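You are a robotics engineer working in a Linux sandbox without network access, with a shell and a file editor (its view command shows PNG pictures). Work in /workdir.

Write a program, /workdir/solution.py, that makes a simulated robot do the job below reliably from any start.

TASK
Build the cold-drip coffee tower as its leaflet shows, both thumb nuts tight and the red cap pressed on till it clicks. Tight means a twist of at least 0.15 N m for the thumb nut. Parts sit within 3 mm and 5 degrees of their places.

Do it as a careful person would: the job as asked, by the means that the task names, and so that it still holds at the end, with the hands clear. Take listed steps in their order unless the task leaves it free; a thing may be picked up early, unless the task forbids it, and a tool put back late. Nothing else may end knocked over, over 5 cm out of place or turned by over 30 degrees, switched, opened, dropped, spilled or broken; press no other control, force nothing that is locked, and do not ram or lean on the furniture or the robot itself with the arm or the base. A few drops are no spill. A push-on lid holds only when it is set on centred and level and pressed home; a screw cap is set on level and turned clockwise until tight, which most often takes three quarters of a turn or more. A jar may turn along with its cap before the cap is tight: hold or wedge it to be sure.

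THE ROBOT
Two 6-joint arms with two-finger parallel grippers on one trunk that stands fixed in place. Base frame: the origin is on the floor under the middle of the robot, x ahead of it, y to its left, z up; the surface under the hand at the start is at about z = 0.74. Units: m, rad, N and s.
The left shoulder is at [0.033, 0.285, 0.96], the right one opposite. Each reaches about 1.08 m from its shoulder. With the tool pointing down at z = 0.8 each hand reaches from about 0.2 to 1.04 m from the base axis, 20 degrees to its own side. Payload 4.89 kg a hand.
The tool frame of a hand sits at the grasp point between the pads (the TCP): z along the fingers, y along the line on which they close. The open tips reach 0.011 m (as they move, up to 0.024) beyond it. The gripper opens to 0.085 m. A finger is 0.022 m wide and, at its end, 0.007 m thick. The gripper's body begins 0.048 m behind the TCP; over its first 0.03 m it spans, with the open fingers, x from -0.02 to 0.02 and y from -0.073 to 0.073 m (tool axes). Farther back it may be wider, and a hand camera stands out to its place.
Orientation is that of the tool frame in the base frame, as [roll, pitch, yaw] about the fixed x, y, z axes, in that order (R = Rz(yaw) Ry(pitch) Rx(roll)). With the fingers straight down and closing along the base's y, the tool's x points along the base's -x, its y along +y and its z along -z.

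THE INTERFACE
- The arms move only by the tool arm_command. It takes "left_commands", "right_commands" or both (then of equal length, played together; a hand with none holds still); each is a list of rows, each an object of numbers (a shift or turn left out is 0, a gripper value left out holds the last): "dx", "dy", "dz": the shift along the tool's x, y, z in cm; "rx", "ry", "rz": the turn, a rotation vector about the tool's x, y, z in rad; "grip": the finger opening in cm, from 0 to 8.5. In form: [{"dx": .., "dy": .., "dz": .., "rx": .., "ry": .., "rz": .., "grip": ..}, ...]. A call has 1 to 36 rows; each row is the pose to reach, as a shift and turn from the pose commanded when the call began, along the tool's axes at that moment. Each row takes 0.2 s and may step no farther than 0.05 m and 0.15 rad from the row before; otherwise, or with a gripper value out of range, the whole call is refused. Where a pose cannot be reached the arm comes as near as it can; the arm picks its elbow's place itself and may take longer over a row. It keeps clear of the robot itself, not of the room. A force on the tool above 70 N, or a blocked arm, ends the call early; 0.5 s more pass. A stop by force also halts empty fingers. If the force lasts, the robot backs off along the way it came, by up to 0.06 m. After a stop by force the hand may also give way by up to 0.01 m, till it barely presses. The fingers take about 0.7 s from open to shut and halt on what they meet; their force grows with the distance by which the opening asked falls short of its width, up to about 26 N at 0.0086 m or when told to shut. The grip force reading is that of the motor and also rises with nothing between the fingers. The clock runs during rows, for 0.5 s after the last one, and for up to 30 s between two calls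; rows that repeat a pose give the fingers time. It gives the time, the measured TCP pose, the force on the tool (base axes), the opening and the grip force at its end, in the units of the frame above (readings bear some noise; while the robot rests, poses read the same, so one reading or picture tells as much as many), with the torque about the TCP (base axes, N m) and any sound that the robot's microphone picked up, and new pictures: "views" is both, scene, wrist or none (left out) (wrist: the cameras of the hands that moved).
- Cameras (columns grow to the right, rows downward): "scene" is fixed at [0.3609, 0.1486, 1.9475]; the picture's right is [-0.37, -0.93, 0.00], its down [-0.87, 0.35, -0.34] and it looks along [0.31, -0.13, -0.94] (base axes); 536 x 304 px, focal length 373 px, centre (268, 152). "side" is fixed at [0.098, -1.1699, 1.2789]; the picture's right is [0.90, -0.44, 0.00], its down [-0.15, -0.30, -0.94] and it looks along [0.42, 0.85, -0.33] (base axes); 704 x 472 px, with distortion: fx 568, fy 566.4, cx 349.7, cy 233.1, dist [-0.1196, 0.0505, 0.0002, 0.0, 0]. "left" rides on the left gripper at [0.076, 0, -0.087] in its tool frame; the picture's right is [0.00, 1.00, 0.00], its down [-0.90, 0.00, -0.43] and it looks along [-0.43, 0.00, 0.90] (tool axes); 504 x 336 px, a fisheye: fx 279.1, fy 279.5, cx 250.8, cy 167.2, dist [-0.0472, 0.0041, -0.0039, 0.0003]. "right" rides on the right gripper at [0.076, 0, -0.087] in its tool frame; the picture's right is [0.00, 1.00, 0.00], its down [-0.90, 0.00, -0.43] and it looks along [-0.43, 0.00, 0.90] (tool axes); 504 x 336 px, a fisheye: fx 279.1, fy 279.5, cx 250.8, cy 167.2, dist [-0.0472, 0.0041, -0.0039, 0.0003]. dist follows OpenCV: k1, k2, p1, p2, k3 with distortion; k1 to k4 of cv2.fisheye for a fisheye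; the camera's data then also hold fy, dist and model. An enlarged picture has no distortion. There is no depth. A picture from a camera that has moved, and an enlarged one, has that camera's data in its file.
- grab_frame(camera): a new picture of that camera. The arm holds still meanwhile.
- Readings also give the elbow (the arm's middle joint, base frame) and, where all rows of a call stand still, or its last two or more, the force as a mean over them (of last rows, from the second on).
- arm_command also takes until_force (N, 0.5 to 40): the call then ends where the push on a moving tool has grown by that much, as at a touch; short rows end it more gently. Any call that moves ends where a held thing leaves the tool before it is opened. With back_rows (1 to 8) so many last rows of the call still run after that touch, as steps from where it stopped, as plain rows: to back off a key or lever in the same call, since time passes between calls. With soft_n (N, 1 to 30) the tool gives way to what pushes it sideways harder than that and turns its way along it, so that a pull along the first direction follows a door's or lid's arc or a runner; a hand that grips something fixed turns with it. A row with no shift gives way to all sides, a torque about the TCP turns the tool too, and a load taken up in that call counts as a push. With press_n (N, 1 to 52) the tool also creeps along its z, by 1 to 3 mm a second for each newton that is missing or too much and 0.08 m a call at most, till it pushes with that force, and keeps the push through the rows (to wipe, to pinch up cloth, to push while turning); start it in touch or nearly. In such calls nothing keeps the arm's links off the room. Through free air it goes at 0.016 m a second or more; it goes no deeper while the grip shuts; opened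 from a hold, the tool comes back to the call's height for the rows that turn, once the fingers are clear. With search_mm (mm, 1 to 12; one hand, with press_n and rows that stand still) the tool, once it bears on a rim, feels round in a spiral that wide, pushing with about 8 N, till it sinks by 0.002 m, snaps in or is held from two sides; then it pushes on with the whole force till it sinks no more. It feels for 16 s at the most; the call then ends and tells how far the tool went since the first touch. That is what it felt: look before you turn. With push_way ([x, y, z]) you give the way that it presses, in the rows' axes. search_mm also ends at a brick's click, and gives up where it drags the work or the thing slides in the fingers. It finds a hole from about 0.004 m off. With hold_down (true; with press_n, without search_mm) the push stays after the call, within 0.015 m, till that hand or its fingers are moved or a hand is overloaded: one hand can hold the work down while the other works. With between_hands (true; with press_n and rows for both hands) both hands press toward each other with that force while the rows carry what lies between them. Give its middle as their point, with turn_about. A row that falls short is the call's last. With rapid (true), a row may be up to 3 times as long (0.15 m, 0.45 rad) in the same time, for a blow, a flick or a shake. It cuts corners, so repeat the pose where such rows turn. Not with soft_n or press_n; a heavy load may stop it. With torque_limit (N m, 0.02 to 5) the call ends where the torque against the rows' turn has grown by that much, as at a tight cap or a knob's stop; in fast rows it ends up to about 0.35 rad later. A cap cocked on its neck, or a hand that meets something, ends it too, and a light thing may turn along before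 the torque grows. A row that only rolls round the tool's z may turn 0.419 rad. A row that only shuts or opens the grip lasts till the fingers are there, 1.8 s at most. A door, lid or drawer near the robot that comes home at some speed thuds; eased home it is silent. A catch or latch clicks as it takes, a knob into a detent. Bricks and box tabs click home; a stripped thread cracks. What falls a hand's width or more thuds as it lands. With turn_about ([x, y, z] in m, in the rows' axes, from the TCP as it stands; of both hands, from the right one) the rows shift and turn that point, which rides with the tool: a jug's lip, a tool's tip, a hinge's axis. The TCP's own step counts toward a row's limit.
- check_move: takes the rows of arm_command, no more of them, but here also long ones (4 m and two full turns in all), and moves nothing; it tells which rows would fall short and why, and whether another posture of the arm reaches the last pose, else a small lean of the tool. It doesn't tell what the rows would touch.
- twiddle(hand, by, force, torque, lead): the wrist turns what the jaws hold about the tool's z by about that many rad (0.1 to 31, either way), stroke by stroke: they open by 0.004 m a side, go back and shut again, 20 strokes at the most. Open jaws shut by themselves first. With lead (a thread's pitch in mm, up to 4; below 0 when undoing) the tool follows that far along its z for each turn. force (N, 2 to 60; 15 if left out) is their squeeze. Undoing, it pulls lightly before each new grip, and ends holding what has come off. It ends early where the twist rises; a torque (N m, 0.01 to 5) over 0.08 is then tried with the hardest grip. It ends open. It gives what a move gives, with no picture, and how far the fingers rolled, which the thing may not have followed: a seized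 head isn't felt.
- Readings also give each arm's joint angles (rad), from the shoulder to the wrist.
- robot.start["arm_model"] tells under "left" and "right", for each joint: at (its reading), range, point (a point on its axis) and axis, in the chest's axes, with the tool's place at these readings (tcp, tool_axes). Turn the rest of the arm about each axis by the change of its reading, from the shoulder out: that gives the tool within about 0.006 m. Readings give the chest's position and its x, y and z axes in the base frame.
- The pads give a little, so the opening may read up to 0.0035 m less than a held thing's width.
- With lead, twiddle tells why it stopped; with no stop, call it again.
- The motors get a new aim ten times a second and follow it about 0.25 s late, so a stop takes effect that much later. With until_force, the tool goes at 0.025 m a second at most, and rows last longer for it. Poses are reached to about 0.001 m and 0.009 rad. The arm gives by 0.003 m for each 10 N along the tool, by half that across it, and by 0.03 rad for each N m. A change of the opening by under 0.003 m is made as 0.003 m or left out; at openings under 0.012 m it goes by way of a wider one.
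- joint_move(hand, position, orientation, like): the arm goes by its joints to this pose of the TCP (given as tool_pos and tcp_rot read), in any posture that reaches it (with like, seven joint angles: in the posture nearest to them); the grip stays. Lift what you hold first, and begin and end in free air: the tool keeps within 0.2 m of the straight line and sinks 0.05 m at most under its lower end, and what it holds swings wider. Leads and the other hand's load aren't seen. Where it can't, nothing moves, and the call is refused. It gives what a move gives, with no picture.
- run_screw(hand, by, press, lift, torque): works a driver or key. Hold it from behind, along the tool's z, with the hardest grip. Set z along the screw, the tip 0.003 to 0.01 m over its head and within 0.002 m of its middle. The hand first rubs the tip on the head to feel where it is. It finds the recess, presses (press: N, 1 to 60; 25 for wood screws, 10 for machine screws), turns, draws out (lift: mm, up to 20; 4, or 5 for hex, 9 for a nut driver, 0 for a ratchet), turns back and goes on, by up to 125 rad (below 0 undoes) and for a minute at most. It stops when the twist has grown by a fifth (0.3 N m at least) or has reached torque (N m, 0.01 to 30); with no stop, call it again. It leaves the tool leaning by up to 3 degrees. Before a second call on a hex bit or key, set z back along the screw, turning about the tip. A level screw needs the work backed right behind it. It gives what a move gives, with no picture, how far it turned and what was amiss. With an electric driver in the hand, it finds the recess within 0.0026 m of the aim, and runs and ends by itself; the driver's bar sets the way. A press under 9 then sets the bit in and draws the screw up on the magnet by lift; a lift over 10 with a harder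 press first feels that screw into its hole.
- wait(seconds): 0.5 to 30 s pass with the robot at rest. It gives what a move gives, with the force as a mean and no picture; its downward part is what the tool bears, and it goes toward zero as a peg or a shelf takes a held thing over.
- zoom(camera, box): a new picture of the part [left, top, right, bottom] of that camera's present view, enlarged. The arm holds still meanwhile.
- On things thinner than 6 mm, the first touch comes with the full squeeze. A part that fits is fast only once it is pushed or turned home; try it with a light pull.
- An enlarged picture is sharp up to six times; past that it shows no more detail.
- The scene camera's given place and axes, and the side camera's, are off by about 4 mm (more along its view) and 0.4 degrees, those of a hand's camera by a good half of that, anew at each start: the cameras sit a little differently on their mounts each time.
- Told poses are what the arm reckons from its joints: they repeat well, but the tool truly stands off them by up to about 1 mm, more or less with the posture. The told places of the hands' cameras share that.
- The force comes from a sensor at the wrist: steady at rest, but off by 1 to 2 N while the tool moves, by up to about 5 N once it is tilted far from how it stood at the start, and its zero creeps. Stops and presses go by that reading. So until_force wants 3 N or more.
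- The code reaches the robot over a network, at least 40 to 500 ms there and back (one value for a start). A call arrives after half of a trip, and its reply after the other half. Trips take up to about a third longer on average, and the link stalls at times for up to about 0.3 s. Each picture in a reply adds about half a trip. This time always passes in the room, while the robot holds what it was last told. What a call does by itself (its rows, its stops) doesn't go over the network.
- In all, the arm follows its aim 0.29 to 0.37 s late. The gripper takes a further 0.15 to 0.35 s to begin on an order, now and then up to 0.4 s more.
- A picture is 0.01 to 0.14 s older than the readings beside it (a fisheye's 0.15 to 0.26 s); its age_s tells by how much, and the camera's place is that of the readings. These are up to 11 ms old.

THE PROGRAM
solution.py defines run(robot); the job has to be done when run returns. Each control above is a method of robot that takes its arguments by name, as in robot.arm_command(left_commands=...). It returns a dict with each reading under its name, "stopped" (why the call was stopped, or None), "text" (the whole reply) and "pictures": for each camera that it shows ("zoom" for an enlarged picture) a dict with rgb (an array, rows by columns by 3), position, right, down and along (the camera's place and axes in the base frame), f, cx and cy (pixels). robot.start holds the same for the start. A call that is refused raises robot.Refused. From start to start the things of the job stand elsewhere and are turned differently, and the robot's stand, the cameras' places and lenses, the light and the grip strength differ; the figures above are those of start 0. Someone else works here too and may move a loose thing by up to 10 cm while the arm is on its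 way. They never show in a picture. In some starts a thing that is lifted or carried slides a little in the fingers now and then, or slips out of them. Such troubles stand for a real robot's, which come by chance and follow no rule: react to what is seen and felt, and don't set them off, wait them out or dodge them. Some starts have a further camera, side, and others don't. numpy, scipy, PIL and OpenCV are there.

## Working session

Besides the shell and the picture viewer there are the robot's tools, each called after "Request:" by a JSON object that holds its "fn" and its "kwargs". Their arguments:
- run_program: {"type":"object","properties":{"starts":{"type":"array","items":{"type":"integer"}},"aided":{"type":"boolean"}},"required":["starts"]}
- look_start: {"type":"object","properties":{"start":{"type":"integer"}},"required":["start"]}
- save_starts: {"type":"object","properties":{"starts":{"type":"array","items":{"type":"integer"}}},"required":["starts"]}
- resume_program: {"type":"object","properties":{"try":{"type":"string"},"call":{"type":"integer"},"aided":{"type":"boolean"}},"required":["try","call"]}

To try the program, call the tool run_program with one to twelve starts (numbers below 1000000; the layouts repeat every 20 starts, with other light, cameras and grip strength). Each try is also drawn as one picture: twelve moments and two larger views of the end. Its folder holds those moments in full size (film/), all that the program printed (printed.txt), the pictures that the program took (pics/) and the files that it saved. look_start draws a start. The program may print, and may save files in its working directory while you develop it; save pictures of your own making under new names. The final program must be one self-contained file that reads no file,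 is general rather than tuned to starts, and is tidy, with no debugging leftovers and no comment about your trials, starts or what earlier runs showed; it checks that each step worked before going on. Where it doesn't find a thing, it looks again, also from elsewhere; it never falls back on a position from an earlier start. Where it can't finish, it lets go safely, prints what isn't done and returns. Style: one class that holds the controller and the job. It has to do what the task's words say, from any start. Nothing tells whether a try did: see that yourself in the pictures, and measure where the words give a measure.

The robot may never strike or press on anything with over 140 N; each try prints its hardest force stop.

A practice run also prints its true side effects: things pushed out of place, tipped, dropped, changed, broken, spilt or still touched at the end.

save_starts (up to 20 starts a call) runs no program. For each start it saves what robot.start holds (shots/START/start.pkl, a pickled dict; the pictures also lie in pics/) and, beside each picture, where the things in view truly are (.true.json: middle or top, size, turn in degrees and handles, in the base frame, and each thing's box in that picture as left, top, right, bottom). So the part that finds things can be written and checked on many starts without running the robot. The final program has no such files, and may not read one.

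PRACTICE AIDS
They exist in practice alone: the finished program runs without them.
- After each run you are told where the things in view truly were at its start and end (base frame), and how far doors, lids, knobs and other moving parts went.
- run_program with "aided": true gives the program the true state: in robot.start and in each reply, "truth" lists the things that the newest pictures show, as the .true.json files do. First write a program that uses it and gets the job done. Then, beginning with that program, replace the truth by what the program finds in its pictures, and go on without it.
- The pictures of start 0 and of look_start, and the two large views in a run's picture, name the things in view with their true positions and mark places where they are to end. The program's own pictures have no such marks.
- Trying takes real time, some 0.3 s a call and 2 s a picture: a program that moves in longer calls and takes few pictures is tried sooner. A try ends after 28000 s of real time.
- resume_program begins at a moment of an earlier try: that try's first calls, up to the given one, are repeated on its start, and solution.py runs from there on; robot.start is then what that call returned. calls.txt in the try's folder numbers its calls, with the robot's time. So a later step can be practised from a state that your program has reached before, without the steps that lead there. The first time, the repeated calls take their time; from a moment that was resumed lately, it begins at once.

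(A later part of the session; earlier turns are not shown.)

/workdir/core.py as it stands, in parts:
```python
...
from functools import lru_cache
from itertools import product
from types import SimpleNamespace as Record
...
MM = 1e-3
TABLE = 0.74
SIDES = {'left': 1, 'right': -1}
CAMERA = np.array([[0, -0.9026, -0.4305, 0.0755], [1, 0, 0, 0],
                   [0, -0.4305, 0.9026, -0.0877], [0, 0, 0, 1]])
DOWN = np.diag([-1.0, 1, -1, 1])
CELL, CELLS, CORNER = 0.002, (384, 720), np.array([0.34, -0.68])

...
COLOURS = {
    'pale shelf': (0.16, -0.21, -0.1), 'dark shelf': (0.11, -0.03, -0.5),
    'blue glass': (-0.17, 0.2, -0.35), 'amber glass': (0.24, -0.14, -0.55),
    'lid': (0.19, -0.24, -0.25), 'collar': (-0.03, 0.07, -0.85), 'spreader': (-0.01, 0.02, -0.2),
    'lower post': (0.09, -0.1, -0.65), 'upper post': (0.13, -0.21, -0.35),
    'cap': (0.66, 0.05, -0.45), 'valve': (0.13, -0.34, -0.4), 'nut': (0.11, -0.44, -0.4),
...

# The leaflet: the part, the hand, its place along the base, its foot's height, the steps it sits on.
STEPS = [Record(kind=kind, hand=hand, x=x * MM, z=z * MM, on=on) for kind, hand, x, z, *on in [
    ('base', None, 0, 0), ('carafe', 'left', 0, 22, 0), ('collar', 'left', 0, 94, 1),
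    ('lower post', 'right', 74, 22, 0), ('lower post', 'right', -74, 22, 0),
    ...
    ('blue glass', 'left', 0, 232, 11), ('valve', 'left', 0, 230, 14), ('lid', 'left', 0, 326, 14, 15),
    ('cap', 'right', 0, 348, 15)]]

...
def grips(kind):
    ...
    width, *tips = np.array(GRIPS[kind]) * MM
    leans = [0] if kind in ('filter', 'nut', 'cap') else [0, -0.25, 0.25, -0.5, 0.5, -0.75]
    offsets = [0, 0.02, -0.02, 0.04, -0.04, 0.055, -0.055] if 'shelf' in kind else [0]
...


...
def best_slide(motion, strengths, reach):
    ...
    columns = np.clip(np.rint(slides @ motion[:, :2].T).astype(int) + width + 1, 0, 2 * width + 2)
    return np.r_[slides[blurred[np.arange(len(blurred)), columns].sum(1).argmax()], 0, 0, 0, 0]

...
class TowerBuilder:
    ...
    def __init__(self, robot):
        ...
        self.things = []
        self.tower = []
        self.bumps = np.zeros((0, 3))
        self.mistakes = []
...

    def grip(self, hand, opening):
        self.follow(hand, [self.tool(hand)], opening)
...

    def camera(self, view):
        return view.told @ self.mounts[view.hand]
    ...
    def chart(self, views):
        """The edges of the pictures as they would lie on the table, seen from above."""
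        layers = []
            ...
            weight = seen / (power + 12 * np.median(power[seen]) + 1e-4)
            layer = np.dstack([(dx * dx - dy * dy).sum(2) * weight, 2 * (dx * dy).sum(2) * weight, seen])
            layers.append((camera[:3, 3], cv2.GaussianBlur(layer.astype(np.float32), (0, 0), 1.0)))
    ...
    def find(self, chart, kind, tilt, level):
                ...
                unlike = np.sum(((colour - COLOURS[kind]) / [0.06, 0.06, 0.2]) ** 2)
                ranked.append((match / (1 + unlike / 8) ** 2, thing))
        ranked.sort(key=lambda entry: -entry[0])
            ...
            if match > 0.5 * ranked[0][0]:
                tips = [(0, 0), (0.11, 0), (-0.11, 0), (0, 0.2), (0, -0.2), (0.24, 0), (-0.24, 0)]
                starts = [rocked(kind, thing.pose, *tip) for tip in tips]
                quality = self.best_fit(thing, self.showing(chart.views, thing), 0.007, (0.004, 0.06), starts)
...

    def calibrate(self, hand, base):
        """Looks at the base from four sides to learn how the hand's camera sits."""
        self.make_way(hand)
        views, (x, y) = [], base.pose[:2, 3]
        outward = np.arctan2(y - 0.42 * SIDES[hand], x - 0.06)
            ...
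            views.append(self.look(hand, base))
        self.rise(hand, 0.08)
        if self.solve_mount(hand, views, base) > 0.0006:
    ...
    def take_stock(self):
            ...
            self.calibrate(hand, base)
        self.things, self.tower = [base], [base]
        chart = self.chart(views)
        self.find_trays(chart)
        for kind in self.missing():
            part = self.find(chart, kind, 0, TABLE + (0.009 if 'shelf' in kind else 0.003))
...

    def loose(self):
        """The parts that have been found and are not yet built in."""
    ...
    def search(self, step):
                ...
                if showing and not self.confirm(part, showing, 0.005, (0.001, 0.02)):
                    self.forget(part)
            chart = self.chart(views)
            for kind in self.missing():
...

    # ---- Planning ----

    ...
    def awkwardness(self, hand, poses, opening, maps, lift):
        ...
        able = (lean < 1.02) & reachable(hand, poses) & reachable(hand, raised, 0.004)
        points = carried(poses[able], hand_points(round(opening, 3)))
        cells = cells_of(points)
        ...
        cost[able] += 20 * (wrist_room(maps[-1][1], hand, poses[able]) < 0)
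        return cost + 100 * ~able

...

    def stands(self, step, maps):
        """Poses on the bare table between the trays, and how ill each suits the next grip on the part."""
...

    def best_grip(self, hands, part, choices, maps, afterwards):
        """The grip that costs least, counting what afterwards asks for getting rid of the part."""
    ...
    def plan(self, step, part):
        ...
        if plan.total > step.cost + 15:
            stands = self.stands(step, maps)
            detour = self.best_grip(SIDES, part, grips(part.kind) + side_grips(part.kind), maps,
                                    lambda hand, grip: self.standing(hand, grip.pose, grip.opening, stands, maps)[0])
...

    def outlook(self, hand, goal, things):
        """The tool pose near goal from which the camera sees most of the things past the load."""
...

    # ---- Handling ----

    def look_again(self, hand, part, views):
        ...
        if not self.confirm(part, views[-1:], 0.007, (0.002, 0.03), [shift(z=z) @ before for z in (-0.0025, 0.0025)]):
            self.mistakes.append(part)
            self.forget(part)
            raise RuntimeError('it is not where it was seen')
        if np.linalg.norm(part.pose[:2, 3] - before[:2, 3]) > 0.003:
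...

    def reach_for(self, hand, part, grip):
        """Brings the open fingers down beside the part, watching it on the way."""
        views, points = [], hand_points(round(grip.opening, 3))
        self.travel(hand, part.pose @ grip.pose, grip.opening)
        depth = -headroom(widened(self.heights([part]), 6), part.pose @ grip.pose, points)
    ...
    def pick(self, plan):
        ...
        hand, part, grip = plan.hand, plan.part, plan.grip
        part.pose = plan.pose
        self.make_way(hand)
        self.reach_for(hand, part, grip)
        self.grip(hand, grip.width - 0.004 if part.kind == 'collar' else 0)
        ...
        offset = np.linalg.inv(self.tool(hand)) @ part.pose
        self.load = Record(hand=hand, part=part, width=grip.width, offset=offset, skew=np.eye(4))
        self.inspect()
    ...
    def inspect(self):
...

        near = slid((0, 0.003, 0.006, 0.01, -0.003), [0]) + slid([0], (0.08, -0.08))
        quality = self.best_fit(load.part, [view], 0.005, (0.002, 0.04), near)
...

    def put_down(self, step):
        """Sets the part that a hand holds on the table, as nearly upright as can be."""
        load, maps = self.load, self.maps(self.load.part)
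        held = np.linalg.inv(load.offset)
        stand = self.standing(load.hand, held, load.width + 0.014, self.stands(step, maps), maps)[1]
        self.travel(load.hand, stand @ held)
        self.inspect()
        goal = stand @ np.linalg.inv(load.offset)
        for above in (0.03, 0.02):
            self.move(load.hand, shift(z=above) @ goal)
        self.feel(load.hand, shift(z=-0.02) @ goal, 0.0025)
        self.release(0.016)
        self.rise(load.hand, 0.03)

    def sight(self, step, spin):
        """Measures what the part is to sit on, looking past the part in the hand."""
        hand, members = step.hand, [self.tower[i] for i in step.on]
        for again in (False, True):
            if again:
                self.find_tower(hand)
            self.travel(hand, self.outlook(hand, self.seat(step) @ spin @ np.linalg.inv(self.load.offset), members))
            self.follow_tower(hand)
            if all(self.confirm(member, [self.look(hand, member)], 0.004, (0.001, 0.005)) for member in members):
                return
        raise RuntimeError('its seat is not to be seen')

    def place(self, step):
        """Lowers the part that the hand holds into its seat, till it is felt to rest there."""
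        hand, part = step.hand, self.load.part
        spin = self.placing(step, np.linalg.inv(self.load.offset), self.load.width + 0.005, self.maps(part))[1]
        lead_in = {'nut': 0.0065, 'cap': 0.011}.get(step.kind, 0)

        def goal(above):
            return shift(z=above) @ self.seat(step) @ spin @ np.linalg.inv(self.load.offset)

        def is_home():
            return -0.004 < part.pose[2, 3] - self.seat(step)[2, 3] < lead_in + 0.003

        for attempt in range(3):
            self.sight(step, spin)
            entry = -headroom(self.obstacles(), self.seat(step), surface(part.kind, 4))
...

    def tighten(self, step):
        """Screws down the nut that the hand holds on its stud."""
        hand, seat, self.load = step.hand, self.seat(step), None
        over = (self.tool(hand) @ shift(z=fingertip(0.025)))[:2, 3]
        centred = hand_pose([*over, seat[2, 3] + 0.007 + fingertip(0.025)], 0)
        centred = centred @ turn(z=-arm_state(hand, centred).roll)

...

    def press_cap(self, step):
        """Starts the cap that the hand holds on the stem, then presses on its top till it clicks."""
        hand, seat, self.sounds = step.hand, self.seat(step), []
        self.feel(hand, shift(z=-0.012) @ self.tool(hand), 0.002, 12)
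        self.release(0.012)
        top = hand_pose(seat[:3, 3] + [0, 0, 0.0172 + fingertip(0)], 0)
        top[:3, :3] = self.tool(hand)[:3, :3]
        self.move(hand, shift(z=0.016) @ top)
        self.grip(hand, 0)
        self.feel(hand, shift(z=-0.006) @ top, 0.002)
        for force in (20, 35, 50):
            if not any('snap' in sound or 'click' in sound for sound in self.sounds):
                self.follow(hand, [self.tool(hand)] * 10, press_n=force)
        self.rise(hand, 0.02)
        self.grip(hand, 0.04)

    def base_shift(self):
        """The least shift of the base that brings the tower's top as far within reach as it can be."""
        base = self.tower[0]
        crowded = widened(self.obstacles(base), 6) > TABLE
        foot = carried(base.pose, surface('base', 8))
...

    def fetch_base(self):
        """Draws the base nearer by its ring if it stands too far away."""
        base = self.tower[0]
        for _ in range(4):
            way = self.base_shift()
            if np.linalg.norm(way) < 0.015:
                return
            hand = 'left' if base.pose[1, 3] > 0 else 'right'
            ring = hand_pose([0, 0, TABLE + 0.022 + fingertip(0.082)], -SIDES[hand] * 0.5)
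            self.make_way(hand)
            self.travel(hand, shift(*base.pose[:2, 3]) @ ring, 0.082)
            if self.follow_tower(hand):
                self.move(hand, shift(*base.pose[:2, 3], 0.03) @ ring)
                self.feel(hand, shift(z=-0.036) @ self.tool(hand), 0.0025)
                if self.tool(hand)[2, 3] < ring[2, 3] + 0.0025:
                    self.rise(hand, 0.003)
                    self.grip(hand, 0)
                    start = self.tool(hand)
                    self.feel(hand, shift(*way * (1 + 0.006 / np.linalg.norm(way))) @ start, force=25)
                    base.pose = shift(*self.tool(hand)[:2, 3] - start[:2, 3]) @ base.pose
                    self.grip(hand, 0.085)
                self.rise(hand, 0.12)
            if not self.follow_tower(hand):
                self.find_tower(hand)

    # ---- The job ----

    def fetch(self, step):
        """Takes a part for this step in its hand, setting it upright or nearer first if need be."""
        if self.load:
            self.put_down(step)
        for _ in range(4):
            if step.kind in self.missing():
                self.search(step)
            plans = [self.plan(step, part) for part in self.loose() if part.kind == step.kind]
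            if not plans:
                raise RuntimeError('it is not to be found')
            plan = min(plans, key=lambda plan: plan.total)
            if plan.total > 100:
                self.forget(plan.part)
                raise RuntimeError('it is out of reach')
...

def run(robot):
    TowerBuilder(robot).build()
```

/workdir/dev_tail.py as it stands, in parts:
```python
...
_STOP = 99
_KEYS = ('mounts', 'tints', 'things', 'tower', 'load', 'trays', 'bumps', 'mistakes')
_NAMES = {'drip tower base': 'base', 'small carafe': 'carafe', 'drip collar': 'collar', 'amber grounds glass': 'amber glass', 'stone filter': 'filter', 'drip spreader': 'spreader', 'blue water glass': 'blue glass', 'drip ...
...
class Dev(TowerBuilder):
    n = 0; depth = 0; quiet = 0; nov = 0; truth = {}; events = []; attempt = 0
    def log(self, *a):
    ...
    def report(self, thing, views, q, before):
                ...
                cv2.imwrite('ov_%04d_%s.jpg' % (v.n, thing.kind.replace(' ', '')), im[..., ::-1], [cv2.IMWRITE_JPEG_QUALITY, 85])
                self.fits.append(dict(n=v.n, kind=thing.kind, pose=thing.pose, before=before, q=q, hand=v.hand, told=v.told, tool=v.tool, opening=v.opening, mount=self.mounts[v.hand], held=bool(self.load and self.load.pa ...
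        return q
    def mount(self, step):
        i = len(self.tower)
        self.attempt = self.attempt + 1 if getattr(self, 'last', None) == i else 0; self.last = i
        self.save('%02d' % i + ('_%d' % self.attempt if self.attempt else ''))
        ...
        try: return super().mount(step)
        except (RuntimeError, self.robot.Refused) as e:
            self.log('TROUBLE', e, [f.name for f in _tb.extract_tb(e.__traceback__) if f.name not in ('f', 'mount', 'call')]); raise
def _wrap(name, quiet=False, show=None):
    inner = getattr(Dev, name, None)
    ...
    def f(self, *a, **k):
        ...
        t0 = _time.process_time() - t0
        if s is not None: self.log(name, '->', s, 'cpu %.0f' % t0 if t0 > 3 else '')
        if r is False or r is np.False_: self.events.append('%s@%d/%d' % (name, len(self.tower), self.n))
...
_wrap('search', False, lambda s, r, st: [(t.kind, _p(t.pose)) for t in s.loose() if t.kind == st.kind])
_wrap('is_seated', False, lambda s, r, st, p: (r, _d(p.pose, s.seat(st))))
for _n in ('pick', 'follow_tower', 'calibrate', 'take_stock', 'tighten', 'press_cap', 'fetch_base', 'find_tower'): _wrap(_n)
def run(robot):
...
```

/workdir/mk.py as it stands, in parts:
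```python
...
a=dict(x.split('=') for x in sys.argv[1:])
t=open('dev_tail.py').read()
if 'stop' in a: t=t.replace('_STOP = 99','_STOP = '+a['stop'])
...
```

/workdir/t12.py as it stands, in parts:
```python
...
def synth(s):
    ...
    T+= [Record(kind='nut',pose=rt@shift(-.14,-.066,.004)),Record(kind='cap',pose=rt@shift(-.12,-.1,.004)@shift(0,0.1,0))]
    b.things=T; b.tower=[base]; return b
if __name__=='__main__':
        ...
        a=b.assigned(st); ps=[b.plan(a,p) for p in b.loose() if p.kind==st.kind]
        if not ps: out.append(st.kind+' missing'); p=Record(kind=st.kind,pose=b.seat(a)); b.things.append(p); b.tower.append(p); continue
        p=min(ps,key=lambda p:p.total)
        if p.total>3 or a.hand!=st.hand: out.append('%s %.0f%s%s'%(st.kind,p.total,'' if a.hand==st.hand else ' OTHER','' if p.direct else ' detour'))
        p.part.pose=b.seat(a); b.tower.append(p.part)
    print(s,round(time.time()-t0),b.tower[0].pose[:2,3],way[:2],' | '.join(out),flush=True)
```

```bash
cd /workdir && cp core.py core_v2.py && cat > ed.py <<'EOF'
class Ed:
    def __init__(s,f='core.py'): s.f=f; s.t=open(f).read()
    def rep(s,a,b,n=1):
        assert s.t.count(a)==n,(s.t.count(a),a); s.t=s.t.replace(a,b)
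    def cut(s,a,b,new):
        assert s.t.count(a)==1,(s.t.count(a),a); i=s.t.index(a); j=s.t.index(b,i+len(a)) if b else len(s.t); s.t=s.t[:i]+new+s.t[j:]
    def save(s): compile(s.t,s.f,'exec'); open(s.f,'w').write(s.t)
EOF
python - <<'EOF'
from ed import Ed
e=Ed()
e.cut("STEPS = [Record(kind=kind","    ('base', None","STEPS = [Record(number=number, kind=kind, hand=hand, x=x * MM, z=z * MM, on=on)\n         for number, (kind, hand, x, z, *on) in enumerate([\n")
e.rep("('cap', 'right', 0, 348, 15)]]","('cap', 'right', 0, 348, 15)])]")
e.rep("leans = [0] if kind in ('filter', 'nut', 'cap') else","leans = [0] if kind in ('filter', 'nut') else")
e.rep("""    return np.r_[slides[blurred[np.arange(len(blurred)), columns].sum(1).argmax()], 0, 0, 0, 0]""",
"""    scores = blurred[np.arange(len(blurred)), columns].sum(1) * (1 - 0.1 * ((slides / reach) ** 2).sum(1))
    return np.r_[slides[scores.argmax()], 0, 0, 0, 0]""")
e.rep("""        self.tower = []
        self.bumps""","""        self.tower = {}
        self.last_seen = {}
        self.bumps""")
# pictures
e.rep("    def camera(self, view):",'''    def circle(self, hand, things, stations=((0.09, -0.9), (0.09, 0.9))):
        """Pictures of the things from stations above them, each a distance and a roll of the hand."""
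        self.make_way(hand)
        points = np.vstack([carried(thing.pose, surface(thing.kind, 5)) for thing in things])
        aim, views = [*points[:, :2].mean(0), points[:, 2].max()], []
        outward = np.arctan2(aim[1] - 0.42 * SIDES[hand], aim[0] - 0.06)
        for distance, roll in stations:
            poses = np.array([hand_pose(aim, outward, lean) @ shift(z=-distance) @ turn(z=roll)
                              for lean in np.arange(0, 0.8, 0.1)])
            self.travel(hand, poses[np.r_[reachable(hand, poses[:-1]), True].argmax()], 0.085)
            views.append(self.look(hand, *things))
        return views

    def camera(self, view):''')
e.cut("    def calibrate(self, hand, base):","        self.rise(hand, 0.08)",'''    def calibrate(self, hand, base):
        """Looks at the base from four sides to learn how the hand's camera sits."""
        views = self.circle(hand, [base], ((0.215, 0), (0.095, 0), (0.095, 2.1), (0.095, -2.1)))
''')
e.rep('''"""The edges of the pictures as they would lie on the table, seen from above."""''','''"""The edges of the pictures that no known thing explains, as they would lie on the table."""''')
e.rep('''            layer = np.dstack([(dx * dx - dy * dy)''','''            known = np.zeros(weight.shape, np.uint8)
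            for thing in self.trays + self.things:
                rays = self.visible(thing, camera[:3, 3], view.tool, view.opening, 1.5)[0] - camera[:3, 3]
                spots = rays[:, :2] / rays[:, 2:] * (TABLE - camera[2, 3]) + 0.42
                known[tuple(np.clip(np.rint(spots / MM), 0, 839).astype(int).T)] = 1
            weight *= 1 - widened(known, 2)
            layer = np.dstack([(dx * dx - dy * dy)''')
e.rep("""                ranked.append((match / (1 + unlike / 8) ** 2, thing))""","""                away = np.linalg.norm(pose[:2, 3] - self.last_seen.get(kind, pose)[:2, 3])
                ranked.append((match / (1 + unlike / 8) ** 2 / (1 + (away / 0.2) ** 2), thing))""")
e.rep("        self.things, self.tower = [base], [base]\n        chart = self.chart(views)\n","        chart = self.chart(views)\n        self.things, self.tower = [base], {0: base}\n")
e.cut("    def loose(self):","    # ---- Planning ----",'''    def pending(self):
        return [step for step in STEPS if step.number not in self.tower]

    def loose(self):
        """The parts that have been found and are not yet built in."""
        return [thing for thing in self.things if not any(thing is other for other in self.tower.values())]

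    def missing(self):
        """The kinds of the parts that are still to be found, the easiest to tell first."""
        kinds = Counter(step.kind for step in self.pending()) - Counter(part.kind for part in self.loose())
        return sorted(kinds.elements(), key=list(COLOURS).index)

    def forget(self, part):
        self.last_seen[part.kind] = part.pose
        self.things = [thing for thing in self.things if thing is not part]

    def examine(self, rivals):
        """Looks closely at a spot, and takes on the one of the rival finds there that fits, if any."""
        part = Record(kind=rivals[0].kind, pose=rivals[0].pose)
        views = self.circle('left' if part.pose[1, 3] > 0.03 else 'right', rivals)
        starts = [rocked(part.kind, rival.pose, *tip) for rival in rivals for tip in TIPS]
        if self.best_fit(part, views, 0.006, (0.004, 0.08), starts) > 0.55:
            self.things.append(part)
            return True
        self.mistakes += rivals
        return False

    def recover(self, chart, kind):
        """Examines the spots where the chart most suggests a kind of thing, however it lies."""
        finds = [self.find(chart, kind, tilt, TABLE + level) for tilt in tilts(kind) for level in (0.003, 0.018)]
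        finds = sorted(filter(None, finds), key=lambda thing: -thing.score)
        for _ in range(2):
            middles = [carried(thing.pose, surface(kind, 5)).mean(0) for thing in finds]
            near = [np.linalg.norm(middle - middles[0]) < 0.035 for middle in middles]
            if not finds or self.examine(list(compress(finds, near))):
                return
            finds = list(compress(finds, np.logical_not(near)))

    def search(self, step):
        """Looks for the parts whose place is not known, in ever more pictures."""
        self.bumps, views = self.bumps[:0], []
        toward = self.last_seen[step.kind][1, 3] if step.kind in self.last_seen else SIDES[step.hand]
        for wide, hand in product((False, True), sorted(SIDES, key=lambda hand: -toward * SIDES[hand])):
            views += self.survey(hand, wide)
            for part in self.loose():
                showing = self.showing(views, part, 0.9)
                if showing and not self.confirm(part, showing, 0.005, (0.001, 0.02)):
                    self.forget(part)
            for kind in self.missing():
                self.recover(self.chart(views), kind)
            if step.kind not in self.missing():
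                return

    def move_tower(self, pose):
        """Takes it that the base, with all that is built on it, has slid to this pose."""
        base = self.tower[0].pose
        change = nudged(base, difference(pose, base) * [1, 1, 0, 0, 0, 1]) @ np.linalg.inv(base)
        for thing in self.tower.values():
            thing.pose = change @ thing.pose

    def follow_tower(self, views):
        """Measures where the tower stands by its base; tells whether the pictures show that."""
        base = self.tower[0]
        before = base.pose
        shown = self.fit(base, views, 0.007, (0.001, 0.003)) > 0.65
        after, base.pose = base.pose, before
        if shown:
            self.move_tower(after)
        return shown

    def find_tower(self, hand):
        """Finds the tower anew, not far from where it stood."""
        before, views = self.tower[0].pose, self.survey(hand)
        known, self.things = self.things, self.loose()
        guesses, self.things = self.base_guesses(views), known
        for pose in guesses:
            self.move_tower(pose if pose[:3, 0] @ before[:3, 0] > 0 else pose @ turn(z=np.pi))
            if np.linalg.norm(pose[:2, 3] - before[:2, 3]) < 0.2 and self.follow_tower(self.showing(views, self.tower[0])):
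                return
        self.move_tower(before)

    def check_tower(self, step):
        """Measures the tower with empty hands; what the step builds on is built again if it is gone."""
        views = self.circle(step.hand, self.tower.values())
        if not self.follow_tower(views):
            self.find_tower(step.hand)
            views = self.circle(step.hand, self.tower.values())
        for number in filter(None, step.on):
            if not self.confirm(self.tower[number], views, 0.005, (0.002, 0.02)):
                self.forget(self.tower.pop(number))

''')
e.rep("from itertools import product","from itertools import compress, product")
e.rep("""                tips = [(0, 0), (0.11, 0), (-0.11, 0), (0, 0.2), (0, -0.2), (0.24, 0), (-0.24, 0)]
                starts = [rocked(kind, thing.pose, *tip) for tip in tips]""","""                starts = [rocked(kind, thing.pose, *tip) for tip in TIPS]""")
e.rep("CELL, CELLS, CORNER =","TIPS = [(0, 0), (0.11, 0), (-0.11, 0), (0, 0.2), (0, -0.2), (0.24, 0), (-0.24, 0)]\nCELL, CELLS, CORNER =")
# planning
e.cut("        points = carried(poses[able], hand_points","        return cost + 100 * ~able",'''        if maps:
            points = carried(poses[able], hand_points(round(opening, 3)))
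            cells = cells_of(points)
            for weight, heights in maps:
                cost[able] += weight * np.clip((heights[cells] - points[..., 2]).max(-1) / 0.003, 0, 1)
            cost[able] += 20 * (wrist_room(maps[-1][1], hand, poses[able]) < 0)
''')
e.cut("    def stands(self, step, maps):","    def best_grip(",'''    def stands(self, step, found, maps):
        """Poses between the trays, as upright as the part was found, and how ill each suits the next grip."""
        left, right = (tray.pose[:2, 3] for tray in self.trays)
        spots = np.array([shift(x + (left[0] + right[0]) / 2, y) for x in np.linspace(-0.11, 0.15, 8)
                          for y in np.linspace(right[1] + 0.18, left[1] - 0.18, 7)])
        turns = np.array([turn(z=heading) for heading in np.linspace(0, 2 * np.pi, 16, endpoint=False)])
        grip, poses, costs = grips(step.kind)[0], [], []
        for rank, tilt in enumerate(tilt for tilt in tilts(step.kind)[:2] if np.cos(tilt) > found[2, 2] - 0.5):
            resting = (spots[:, None] @ turns @ rests(step.kind, tilt, TABLE)[0]).reshape(-1, 4, 4)
            middle = surface(step.kind, 5).mean(0)
            hands = resting @ (hand_pose(middle, 0, tilt - 0.8) @ shift(z=-0.035) if tilt else grip.pose)
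            cost = self.awkwardness(step.hand, hands, grip.opening, maps, 0.1).reshape(len(spots), -1)
            cost = (cost if tilt else cost.min(1, keepdims=True) + 0 * cost).ravel() + 7 * rank
            costs.append(cost + 100 * (headroom(widened(maps[-1][1], 7), resting, surface(step.kind, 8)) < -0.002))
            poses.append(resting)
        return Record(poses=np.vstack(poses), costs=np.hstack(costs))

    def standing(self, hand, held, opening, stands, maps):
        """The cost of putting down a part that is held by this tool pose, and the best stand for it."""
        poses = stands.poses @ held
        likely = np.argsort(stands.costs + self.awkwardness(hand, poses, opening, [], 0.1))[:64]
        cost = stands.costs[likely] + self.awkwardness(hand, poses[likely], opening, maps, 0.1)
        return cost.min(), stands.poses[likely[cost.argmin()]]

''')
e.rep("stands = self.stands(step, maps)\n","stands = self.stands(step, part.pose, maps)\n")
e.cut("    def outlook(self, hand, goal, things):","    # ---- Handling ----",'''    def clarity(self, thing, tool, opening):
        """How well the edges that a hand's camera would see fix the thing in its least sure direction."""
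        eye = (tool @ CAMERA)[:3, 3]
        points, ways = self.visible(thing, eye, tool, opening, 3)
        normals = np.cross(ways, points - eye)[(abs(fisheye(tool, points) - [252, 168]) < [240, 158]).all(1)]
        level = normals[:, :2] / (np.linalg.norm(normals, axis=1)[:, None] + 1e-9)
        return np.linalg.eigvalsh(level.T @ level)[0]

    def outlook(self, hand, goal, things):
        """The tool pose near goal from which the camera sees the things best past the load."""
        heights = widened(self.obstacles(), 7) + 0.02
        points, best, most = self.bulk(hand, self.opening(hand)), goal, 0
        for ahead, aside, above in product((0, 0.04, 0.07, 0.095), (0, 0.06, -0.06, 0.1, -0.1), (0, 0.04)):
            pose = goal @ shift(-ahead, aside)
            pose[2, 3] = goal[2, 3]
            pose = shift(z=above - min(headroom(heights, pose, points), 0)) @ pose
            self.load.part.pose = pose @ self.load.offset
            score = min(self.clarity(thing, pose, self.opening(hand)) for thing in things)
            score *= (1 - 3 * np.hypot(ahead - 0.075, aside) - 2 * above) * reachable(hand, pose)
            if score > most:
                best, most = pose, score
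        self.load.part.pose = self.tool(hand) @ self.load.offset
        return best

''')
# handling
e.rep("""            self.mistakes.append(part)
            self.forget(part)
            raise RuntimeError('it is not where""","""            self.forget(part)
            raise RuntimeError('it is not where""")
e.rep("self.load = Record(hand=hand, part=part, width=grip.width, offset=offset, skew=np.eye(4))",
"self.load = Record(hand=hand, part=part, width=grip.width, offset=offset, skew=np.eye(4),\n                           found=part.pose, returnable=plan.direct)")
e.rep("near = slid((0, 0.003, 0.006, 0.01, -0.003), [0])","near = slid((0, 0.003, 0.006, 0.01, -0.003, -0.006), [0])")
e.cut("    def put_down(self, step):","    def tighten(self, step):",'''    def put_down(self, step):
        """Sets the part that a hand holds back where it was, or on the table as nearly upright as can be."""
        load, maps = self.load, self.maps(self.load.part)
        held, stand = np.linalg.inv(load.offset), load.found
        back, load.returnable = load.returnable, False
        if not back:
            stand = self.standing(load.hand, held, load.width + 0.014, self.stands(step, load.found, maps), maps)[1]
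        self.travel(load.hand, stand @ held)
        self.inspect()
        goal = stand @ np.linalg.inv(load.offset)
        for above in (0.045, 0.035):
            self.move(load.hand, shift(z=above) @ goal)
        self.feel(load.hand, shift(z=-0.01) @ goal, 0.0025)
        if back and self.tool(load.hand)[2, 3] > goal[2, 3] + 0.005:
            raise RuntimeError('it does not go back to its place')
        load.part.pose = settled(step.kind, load.part.pose, carried(stand, surface(step.kind, 5))[:, 2].min())
        self.release(0.016)
        self.rise(load.hand, 0.03)

    def sight(self, step, spin):
        """Measures what the part is to sit on, looking past the part in the hand."""
        hand, members = step.hand, [self.tower[i] for i in step.on]
        self.travel(hand, self.outlook(hand, self.seat(step) @ spin @ np.linalg.inv(self.load.offset), members))
        if step.on == [0]:
            shown = self.follow_tower([self.look(hand, *members)])
        else:
            shown = all(self.confirm(member, [self.look(hand, member)], 0.004, (0.001, 0.005)) for member in members)
        if not shown:
            self.put_down(step)
            self.check_tower(step)
            raise RuntimeError('its seat was not where it was expected')

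    def is_in(self, step, part, lead_in=0.0):
        """Tells whether the part, as last measured, is in its seat or no more than lead_in above it."""
        off = part.pose[:3, 3] - self.seat(step)[:3, 3]
        return np.hypot(*off[:2]) < 0.003 and -0.004 < off[2] < lead_in + 0.003 and part.pose[2, 2] > np.cos(0.07)

    def place(self, step):
        """Lowers the part that the hand holds into its seat, till it is felt to rest there."""
        hand, part = step.hand, self.load.part
        spin = self.placing(step, np.linalg.inv(self.load.offset), self.load.width + 0.005, self.maps(part))[1]

        def goal(above):
            return shift(z=above) @ self.seat(step) @ spin @ np.linalg.inv(self.load.offset)

        def is_down():
            return part.pose[2, 3] - self.seat(step)[2, 3] < LEAD_INS.get(step.kind, 0) + 0.003

        for attempt in range(3):
            self.sight(step, spin)
            entry = -headroom(self.obstacles(), self.seat(step), surface(part.kind, 4))
            self.travel(hand, goal(entry + 0.02))
            if not self.inspect():
                raise RuntimeError('it has shifted in the fingers')
            for above in (0.008, 0.004):
                self.move(hand, goal(entry + above))
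            if not self.feel(hand, goal(-0.006), 0.0025):
                # A lightly held part that meets something slides in the fingers instead.
                self.inspect()
            elif attempt and not is_down():
                self.press(hand, 8, search_mm=4)
                self.feel(hand, shift(z=goal(-0.006)[2, 3] - self.tool(hand)[2, 3]) @ self.tool(hand), 0.0025)
            if is_down():
                return
            self.rise(hand, goal(entry + 0.01)[2, 3] - self.tool(hand)[2, 3])
        raise RuntimeError('it does not go into its seat')

    def verify(self, step, part):
        """Looks whether the part has stayed in its seat; forgets its place if it is not seen."""
        before = part.pose
        starts = [shift(z=z) @ before for z in (self.seat(step)[2, 3] - before[2, 3], 0.003)]
        self.rise(step.hand, 0.03)
        if not self.confirm(part, [self.look(step.hand, part)], 0.004, (0.002, 0.04), starts):
            starts += [rocked(part.kind, before, *tip) for tip in product((-0.25, 0, 0.25), repeat=2)]
            if not self.confirm(part, self.circle(step.hand, [part]), 0.006, (0.004, 0.08), starts):
                self.forget(part)
                raise RuntimeError('it is no longer in its seat')
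        if not self.is_in(step, part):
            raise RuntimeError('it is not fully in its seat')

''')
e.rep("# The leaflet: the part,","# How far above its seat a part rests before it is screwed or pressed home.\nLEAD_INS = {'nut': 0.0065, 'cap': 0.011}\n\n# The leaflet: the part,")
e.rep("    def grip(self, hand, opening):",'''    def press(self, hand, force, **options):
        """Presses straight down for two seconds."""
        down = [float(value) for value in -self.tool(hand)[2, :3]]
        self.follow(hand, [self.tool(hand)] * 10, press_n=force, push_way=down, **options)

    def grip(self, hand, opening):''')
e.cut("        hand, seat, self.load = step.hand, self.seat(step), None","        centred = centred @",'''        hand, seat = step.hand, self.seat(step)
        centred = hand_pose(seat[:3, 3] + [0, 0, 0.007 + fingertip(0.025)], 0)
        if self.load:
            centred[:2, 3], self.load = (self.tool(hand) @ shift(z=fingertip(0.025)))[:2, 3], None
''')
e.rep('''    def tighten(self, step):
        """Screws down the nut that the hand holds on its stud."""''','''    def tighten(self, step):
        """Screws down the nut that the fingers hold or flank on its stud."""''')
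e.cut("    def press_cap(self, step):","    def base_shift(self):",'''    def press_cap(self, step):
        """Starts the cap on the stem if the hand holds it, then presses on its top till it clicks."""
        hand, self.sounds = step.hand, []
        if self.load:
            self.feel(hand, shift(z=-0.012) @ self.tool(hand), 0.002, 12)
            self.release(0.012)
        top = self.tool(hand)
        lowest = [-0.011 * np.clip(top[2, 0] / 0.2, -1, 1), 0, fingertip(0)]
        top[:3, 3] = self.seat(step)[:3, 3] + [0, 0, 0.0172] - top[:3, :3] @ lowest
        self.rise(hand, top[2, 3] + 0.016 - self.tool(hand)[2, 3])
        self.move(hand, shift(z=0.016) @ top)
        self.grip(hand, 0)
        self.feel(hand, shift(z=-0.006) @ top, 0.002)
        for force in (20, 35, 50):
            if not any('snap' in sound or 'click' in sound for sound in self.sounds):
                self.press(hand, force)
        self.rise(hand, 0.02)
        self.grip(hand, 0.04)

''')
e.cut("    def fetch_base(self):","def run(robot):",'''    def fetch_base(self):
        """Draws the base nearer by its ring if it stands too far away."""
        base, angles = self.tower[0], np.linspace(0, 2 * np.pi, 24, endpoint=False)
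        for _ in range(4):
            way = self.base_shift()
            if np.linalg.norm(way) < 0.015:
                return
            hand, maps = 'left' if base.pose[1, 3] > 0 else 'right', self.maps(base)
            rings = np.array([hand_pose([0, 0, 0.022 + fingertip(0.082)], np.arctan2(-way[0], way[1]) + angle)
                              for angle in angles])
            cost = sum(self.awkwardness(hand, shift(*base.pose[:3, 3] + way * t) @ rings, 0.082, maps, 0.1)
                       for t in (0, 0.5, 1))
            ring = rings[np.argmin(cost + 12 * abs(np.sin(angles)))]
            self.make_way(hand)
            self.travel(hand, shift(*base.pose[:3, 3]) @ ring, 0.082)
            if self.follow_tower([self.look(hand, base)]):
                self.drag(hand, shift(*base.pose[:3, 3]) @ ring, way)
            if not self.follow_tower([self.look(hand, base)]):
                self.find_tower(hand)

    def drag(self, hand, ring, way):
        """Grips the base's ring, with the hand at this pose, and slides the base along the way."""
        self.move(hand, shift(z=0.03) @ ring)
        self.feel(hand, shift(z=-0.006) @ ring, 0.0025)
        if self.tool(hand)[2, 3] < ring[2, 3] + 0.0025:
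            self.rise(hand, 0.0025)
            self.grip(hand, 0)
            start = self.tool(hand)
            self.feel(hand, shift(*way * (1 + 0.004 / np.linalg.norm(way))) @ start, force=25)
            self.move_tower(shift(*self.tool(hand)[:2, 3] - start[:2, 3]) @ self.tower[0].pose)
            self.grip(hand, 0.085)
        self.rise(hand, 0.12)

    # ---- The job ----

    def fetch(self, step):
        """Takes a part for this step in its hand, setting it upright or nearer first if need be."""
        for _ in range(4):
            if step.kind in self.missing():
                self.search(step)
            plans = [self.plan(step, part) for part in self.loose() if part.kind == step.kind]
            if not plans:
                self.mistakes = []
                raise RuntimeError('it is not to be found')
            plan = min(plans, key=lambda plan: plan.total)
            if plan.total > 100:
                self.forget(plan.part)
                raise RuntimeError('it is out of reach')
            self.pick(plan)
            if plan.direct:
                return plan.part
            self.put_down(step)
        raise RuntimeError('it does not stay upright')

    def mount(self, step):
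        """Does one step of the leaflet."""
        if step.kind == 'base':
            return self.take_stock()
        if self.load:
            self.put_down(self.assigned(step))
        if len(self.tower) == 1:
            self.fetch_base()
        step = self.assigned(step)
        part = next((part for part in self.loose() if part.kind == step.kind
                     and self.is_in(step, part, LEAD_INS.get(step.kind, 0))), None)
        if part:
            plan = self.best_grip([step.hand], part, grips(part.kind), self.maps(part), lambda hand, grip: 0)
            self.make_way(step.hand)
            self.reach_for(step.hand, part, plan)
        else:
            part = self.fetch(step)
            self.place(step)
        if step.kind == 'nut':
            self.tighten(step)
        elif step.kind == 'cap':
            self.press_cap(step)
        elif self.load:
            self.release()
        self.verify(step, part)
        self.tower[step.number], self.mistakes, self.bumps = part, [], self.bumps[:0]

    def attempt(self, name, action, *arguments):
        """Runs an action and tells whether it went through."""
        try:
            action(*arguments)
            return True
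        except Exception as trouble:
            print(f'{name}: {trouble}')
            return False

    def build(self):
        """Builds as much of the tower as can be built, then lets go and clears the hands."""
        attempts = Counter()
        while self.pending() and attempts[self.pending()[0].number] < 10:
            step = self.pending()[0]
            attempts[step.number] += 1
            self.attempt(step.kind, self.mount, step)
        if self.pending():
            print('Not done:', ', '.join(step.kind for step in self.pending()))
        for _ in range(3):
            if self.load:
                self.attempt('letting go', self.put_down, self.pending()[0])
        for hand in SIDES:
            if not self.attempt('clearing the hands', self.park, hand):
                self.attempt('clearing the hands', self.rise, hand, 0.05)


''')
e.cut("    def reach_for(self, hand, part, grip):","        self.travel(hand, part.pose @ grip.pose",'''    def reach_for(self, plan):
        """Brings the open fingers down beside the part, watching it on the way."""
        hand, part, grip = plan.hand, plan.part, plan.grip
        part.pose, views, points = plan.pose, [], hand_points(round(grip.opening, 3))
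        self.make_way(hand)
''')
e.rep("""        part.pose = plan.pose
        self.make_way(hand)
        self.reach_for(hand, part, grip)""","        self.reach_for(plan)")
e.rep("""            plan = self.best_grip([step.hand], part, grips(part.kind), self.maps(part), lambda hand, grip: 0)
            self.make_way(step.hand)
            self.reach_for(step.hand, part, plan)""","""            self.reach_for(self.best_grip([step.hand], part, grips(part.kind), self.maps(part), lambda *_: 0))""")
e.save()
d=Ed('dev_tail.py')
d.rep("'bumps', 'mistakes')","'bumps', 'mistakes', 'last_seen')")
d.rep("for t in self.tower)","for t in self.tower.values())")
d.rep("        i = len(self.tower)\n        self.attempt = self.attempt + 1","        i = step.number\n        self.tried = self.tried + 1")
d.t=d.t.replace("self.attempt","self.tried").replace("attempt = 0","tried = 0")
d.rep("except (RuntimeError, self.robot.Refused) as e:\n            self.log('TROUBLE', e,","except Exception as e:\n            if not isinstance(e, RuntimeError): self.log(_tb.format_exc()); self.events.append('EXC@%d' % self.n)\n            self.log('TROUBLE', str(e).split(';')[0],")
d.rep("_wrap('is_seated', False, lambda s, r, st, p: (r, _d(p.pose, s.seat(st))))","_wrap('verify', False, lambda s, r, st, p: _d(p.pose, s.seat(st)))\n_wrap('examine', False, lambda s, r, rv: (r, [_p(x.pose) for x in rv], r and _p(s.things[-1].pose)))\n_wrap('assigned', False, lambda s, r, st: None if r.hand == st.hand else 'OTHER HAND')")
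d.rep("'find_tower'): _wrap(_n)","'find_tower', 'check_tower'): _wrap(_n)")
d.save()
t=Ed('t12.py'); t.t=t.t.replace("b.tower=[base]","b.tower={0:base}").replace("b.tower.append(p.part)","b.tower[st.number]=p.part").replace("b.tower.append(p)","b.tower[st.number]=p"); t.save()
EOF
(OMP_NUM_THREADS=1 python t12.py 4 5 8 > a.txt 2>&1 &  OMP_NUM_THREADS=1 python t12.py 12 15 16 > b.txt 2>&1; wait); cat a.txt b.txt
cat > qs.py <<'EOF'
import pickle,glob,sys,numpy as np,collections
from core import *
D=collections.defaultdict(list)
for f in [f for a in sys.argv[1:] for f in glob.glob('runs/%s*/fits.pkl'%a)]:
    for r in pickle.load(open(f,'rb')):
        c=carried(r['pose'],np.array([[0,0,surface(r['kind'],5)[:,2].max()/2]]))[0]
        ds=[np.linalg.norm(c-t['centre']) for t in r['truth'] if 'centre' in t]
        if ds: D[r['kind'],min(ds)<.0035].append(r['q'])
for k in sorted(D): print(k,len(D[k]),np.percentile(D[k],[0,3,50] if k[1] else [50,90,100]).round(2))
EOF
python qs.py 021
```

```text
4 7 [0.69 0.05] [-0.11 -0.08] filter 26 | nut 17 OTHER detour
5 5 [0.7 0.1] [-0.11 -0.09] dark shelf 3 | filter 26
8 5 [0.67 0.1 ] [-0.01 -0.01] dark shelf 9 | filter 26
12 16 [0.67 0.09] [-0.14 -0.03] filter 26 | nut 28
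15 5 [0.75 0.01] [-0.09 -0.01] filter 26
16 5 [0.69 0.02] [0. 0.] dark shelf 7 | filter 26
('amber glass', np.True_) 45 [0.89 0.9  0.97]
('base', np.False_) 13 [0.42 0.89 0.97]
('base', np.True_) 70 [0.   0.   0.94]
('blue glass', np.True_) 27 [0.94 0.94 0.99]
('carafe', np.False_) 1 [0.31 0.31 0.31]
('carafe', np.True_) 63 [0.71 0.72 0.78]
('collar', np.False_) 5 [0.81 0.84 0.85]
('collar', np.True_) 49 [0.78 0.81 0.9 ]
('dark shelf', np.False_) 2 [0.73 0.84 0.87]
('dark shelf', np.True_) 91 [0.59 0.83 0.95]
('filter', np.True_) 35 [0.85 0.86 0.93]
('lid', np.False_) 7 [0.24 0.29 0.29]
('lid', np.True_) 23 [0.85 0.87 0.91]
('lower post', np.False_) 10 [0.46 0.66 0.68]
('lower post', np.True_) 110 [0.78 0.85 0.97]
('nut', np.False_) 81 [0.73 0.8  0.84]
('nut', np.True_) 220 [0.57 0.61 0.71]
('pale shelf', np.True_) 71 [0.87 0.89 0.96]
('spreader', np.True_) 36 [0.74 0.74 0.77]
('upper post', np.False_) 2 [0.32 0.34 0.34]
('upper post', np.True_) 96 [0.8  0.86 0.96]
('valve', np.True_) 28 [0.74 0.75 0.93]
```

```bash
cd /workdir && cat > drop.py <<'EOF'


import random as _random
_rng = _random.Random()
_P = 0.45
_follow, _pick = Dev.follow, Dev.pick
def _pick2(self, plan):
    _pick(self, plan)
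    n = self.pending()[0].number; self.dropped = getattr(self, 'dropped', set())
    if n not in self.dropped and _rng.random() < _P: self.fuse = _rng.randint(3, 16)
    self.dropped.add(n)
def _follow2(self, hand, poses, opening=None, **o):
    fuse = getattr(self, 'fuse', None)
    if fuse is None or not self.load or o: self.fuse = None; return _follow(self, hand, poses, opening, **o)
    if fuse >= len(poses): self.fuse -= len(poses); return _follow(self, hand, poses, opening)
    self.fuse = None; load, self.load = self.load, None
    back, rows = np.linalg.inv(self.tool(hand)), []
    for i, pose in enumerate(poses[:fuse + 4]):
        rows.append(dict(zip(('dx', 'dy', 'dz', 'rx', 'ry', 'rz'), map(float, difference(back @ pose, np.eye(4)) * [100, 100, 100, 1, 1, 1]))))
        if i >= fuse: rows[-1]['grip'] = min(8.5, load.width * 100 + 1.5)
    self.call('arm_command', **{hand + '_commands': rows})
    load.part.pose = self.tool(hand) @ load.offset; self.forget(load.part); self.log('TESTDROP', load.part.kind, _p(load.part.pose))
    raise RuntimeError('test drop')
Dev.pick, Dev.follow = _pick2, _follow2
EOF
python - <<'EOF'
from ed import Ed
d=Ed('dev_tail.py')
d.rep("def _wrap(name,","""    def attempt(self, name, action, *a):
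        import io, contextlib
        out = io.StringIO()
        with contextlib.redirect_stdout(out): r = super().attempt(name, action, *a)
        if not r: self.events.append('[%s@%d]' % (out.getvalue().strip().replace(': it ', ':')[:32], self.n))
        return r
def _wrap(name,""")
d.rep("""        if s is not None: self.log(name""","""        if name in ('search', 'examine') and self.truth: self.log('TRUTH', [(t['centre'], t.get('tilt')) for t in self.truth if 'centre' in t and _NAMES.get(t['name'], t['name']) == self.pending()[0].kind])
        if s is not None: self.log(name""")
d.save()
EOF
python mk.py
```

```text
(no output)
```

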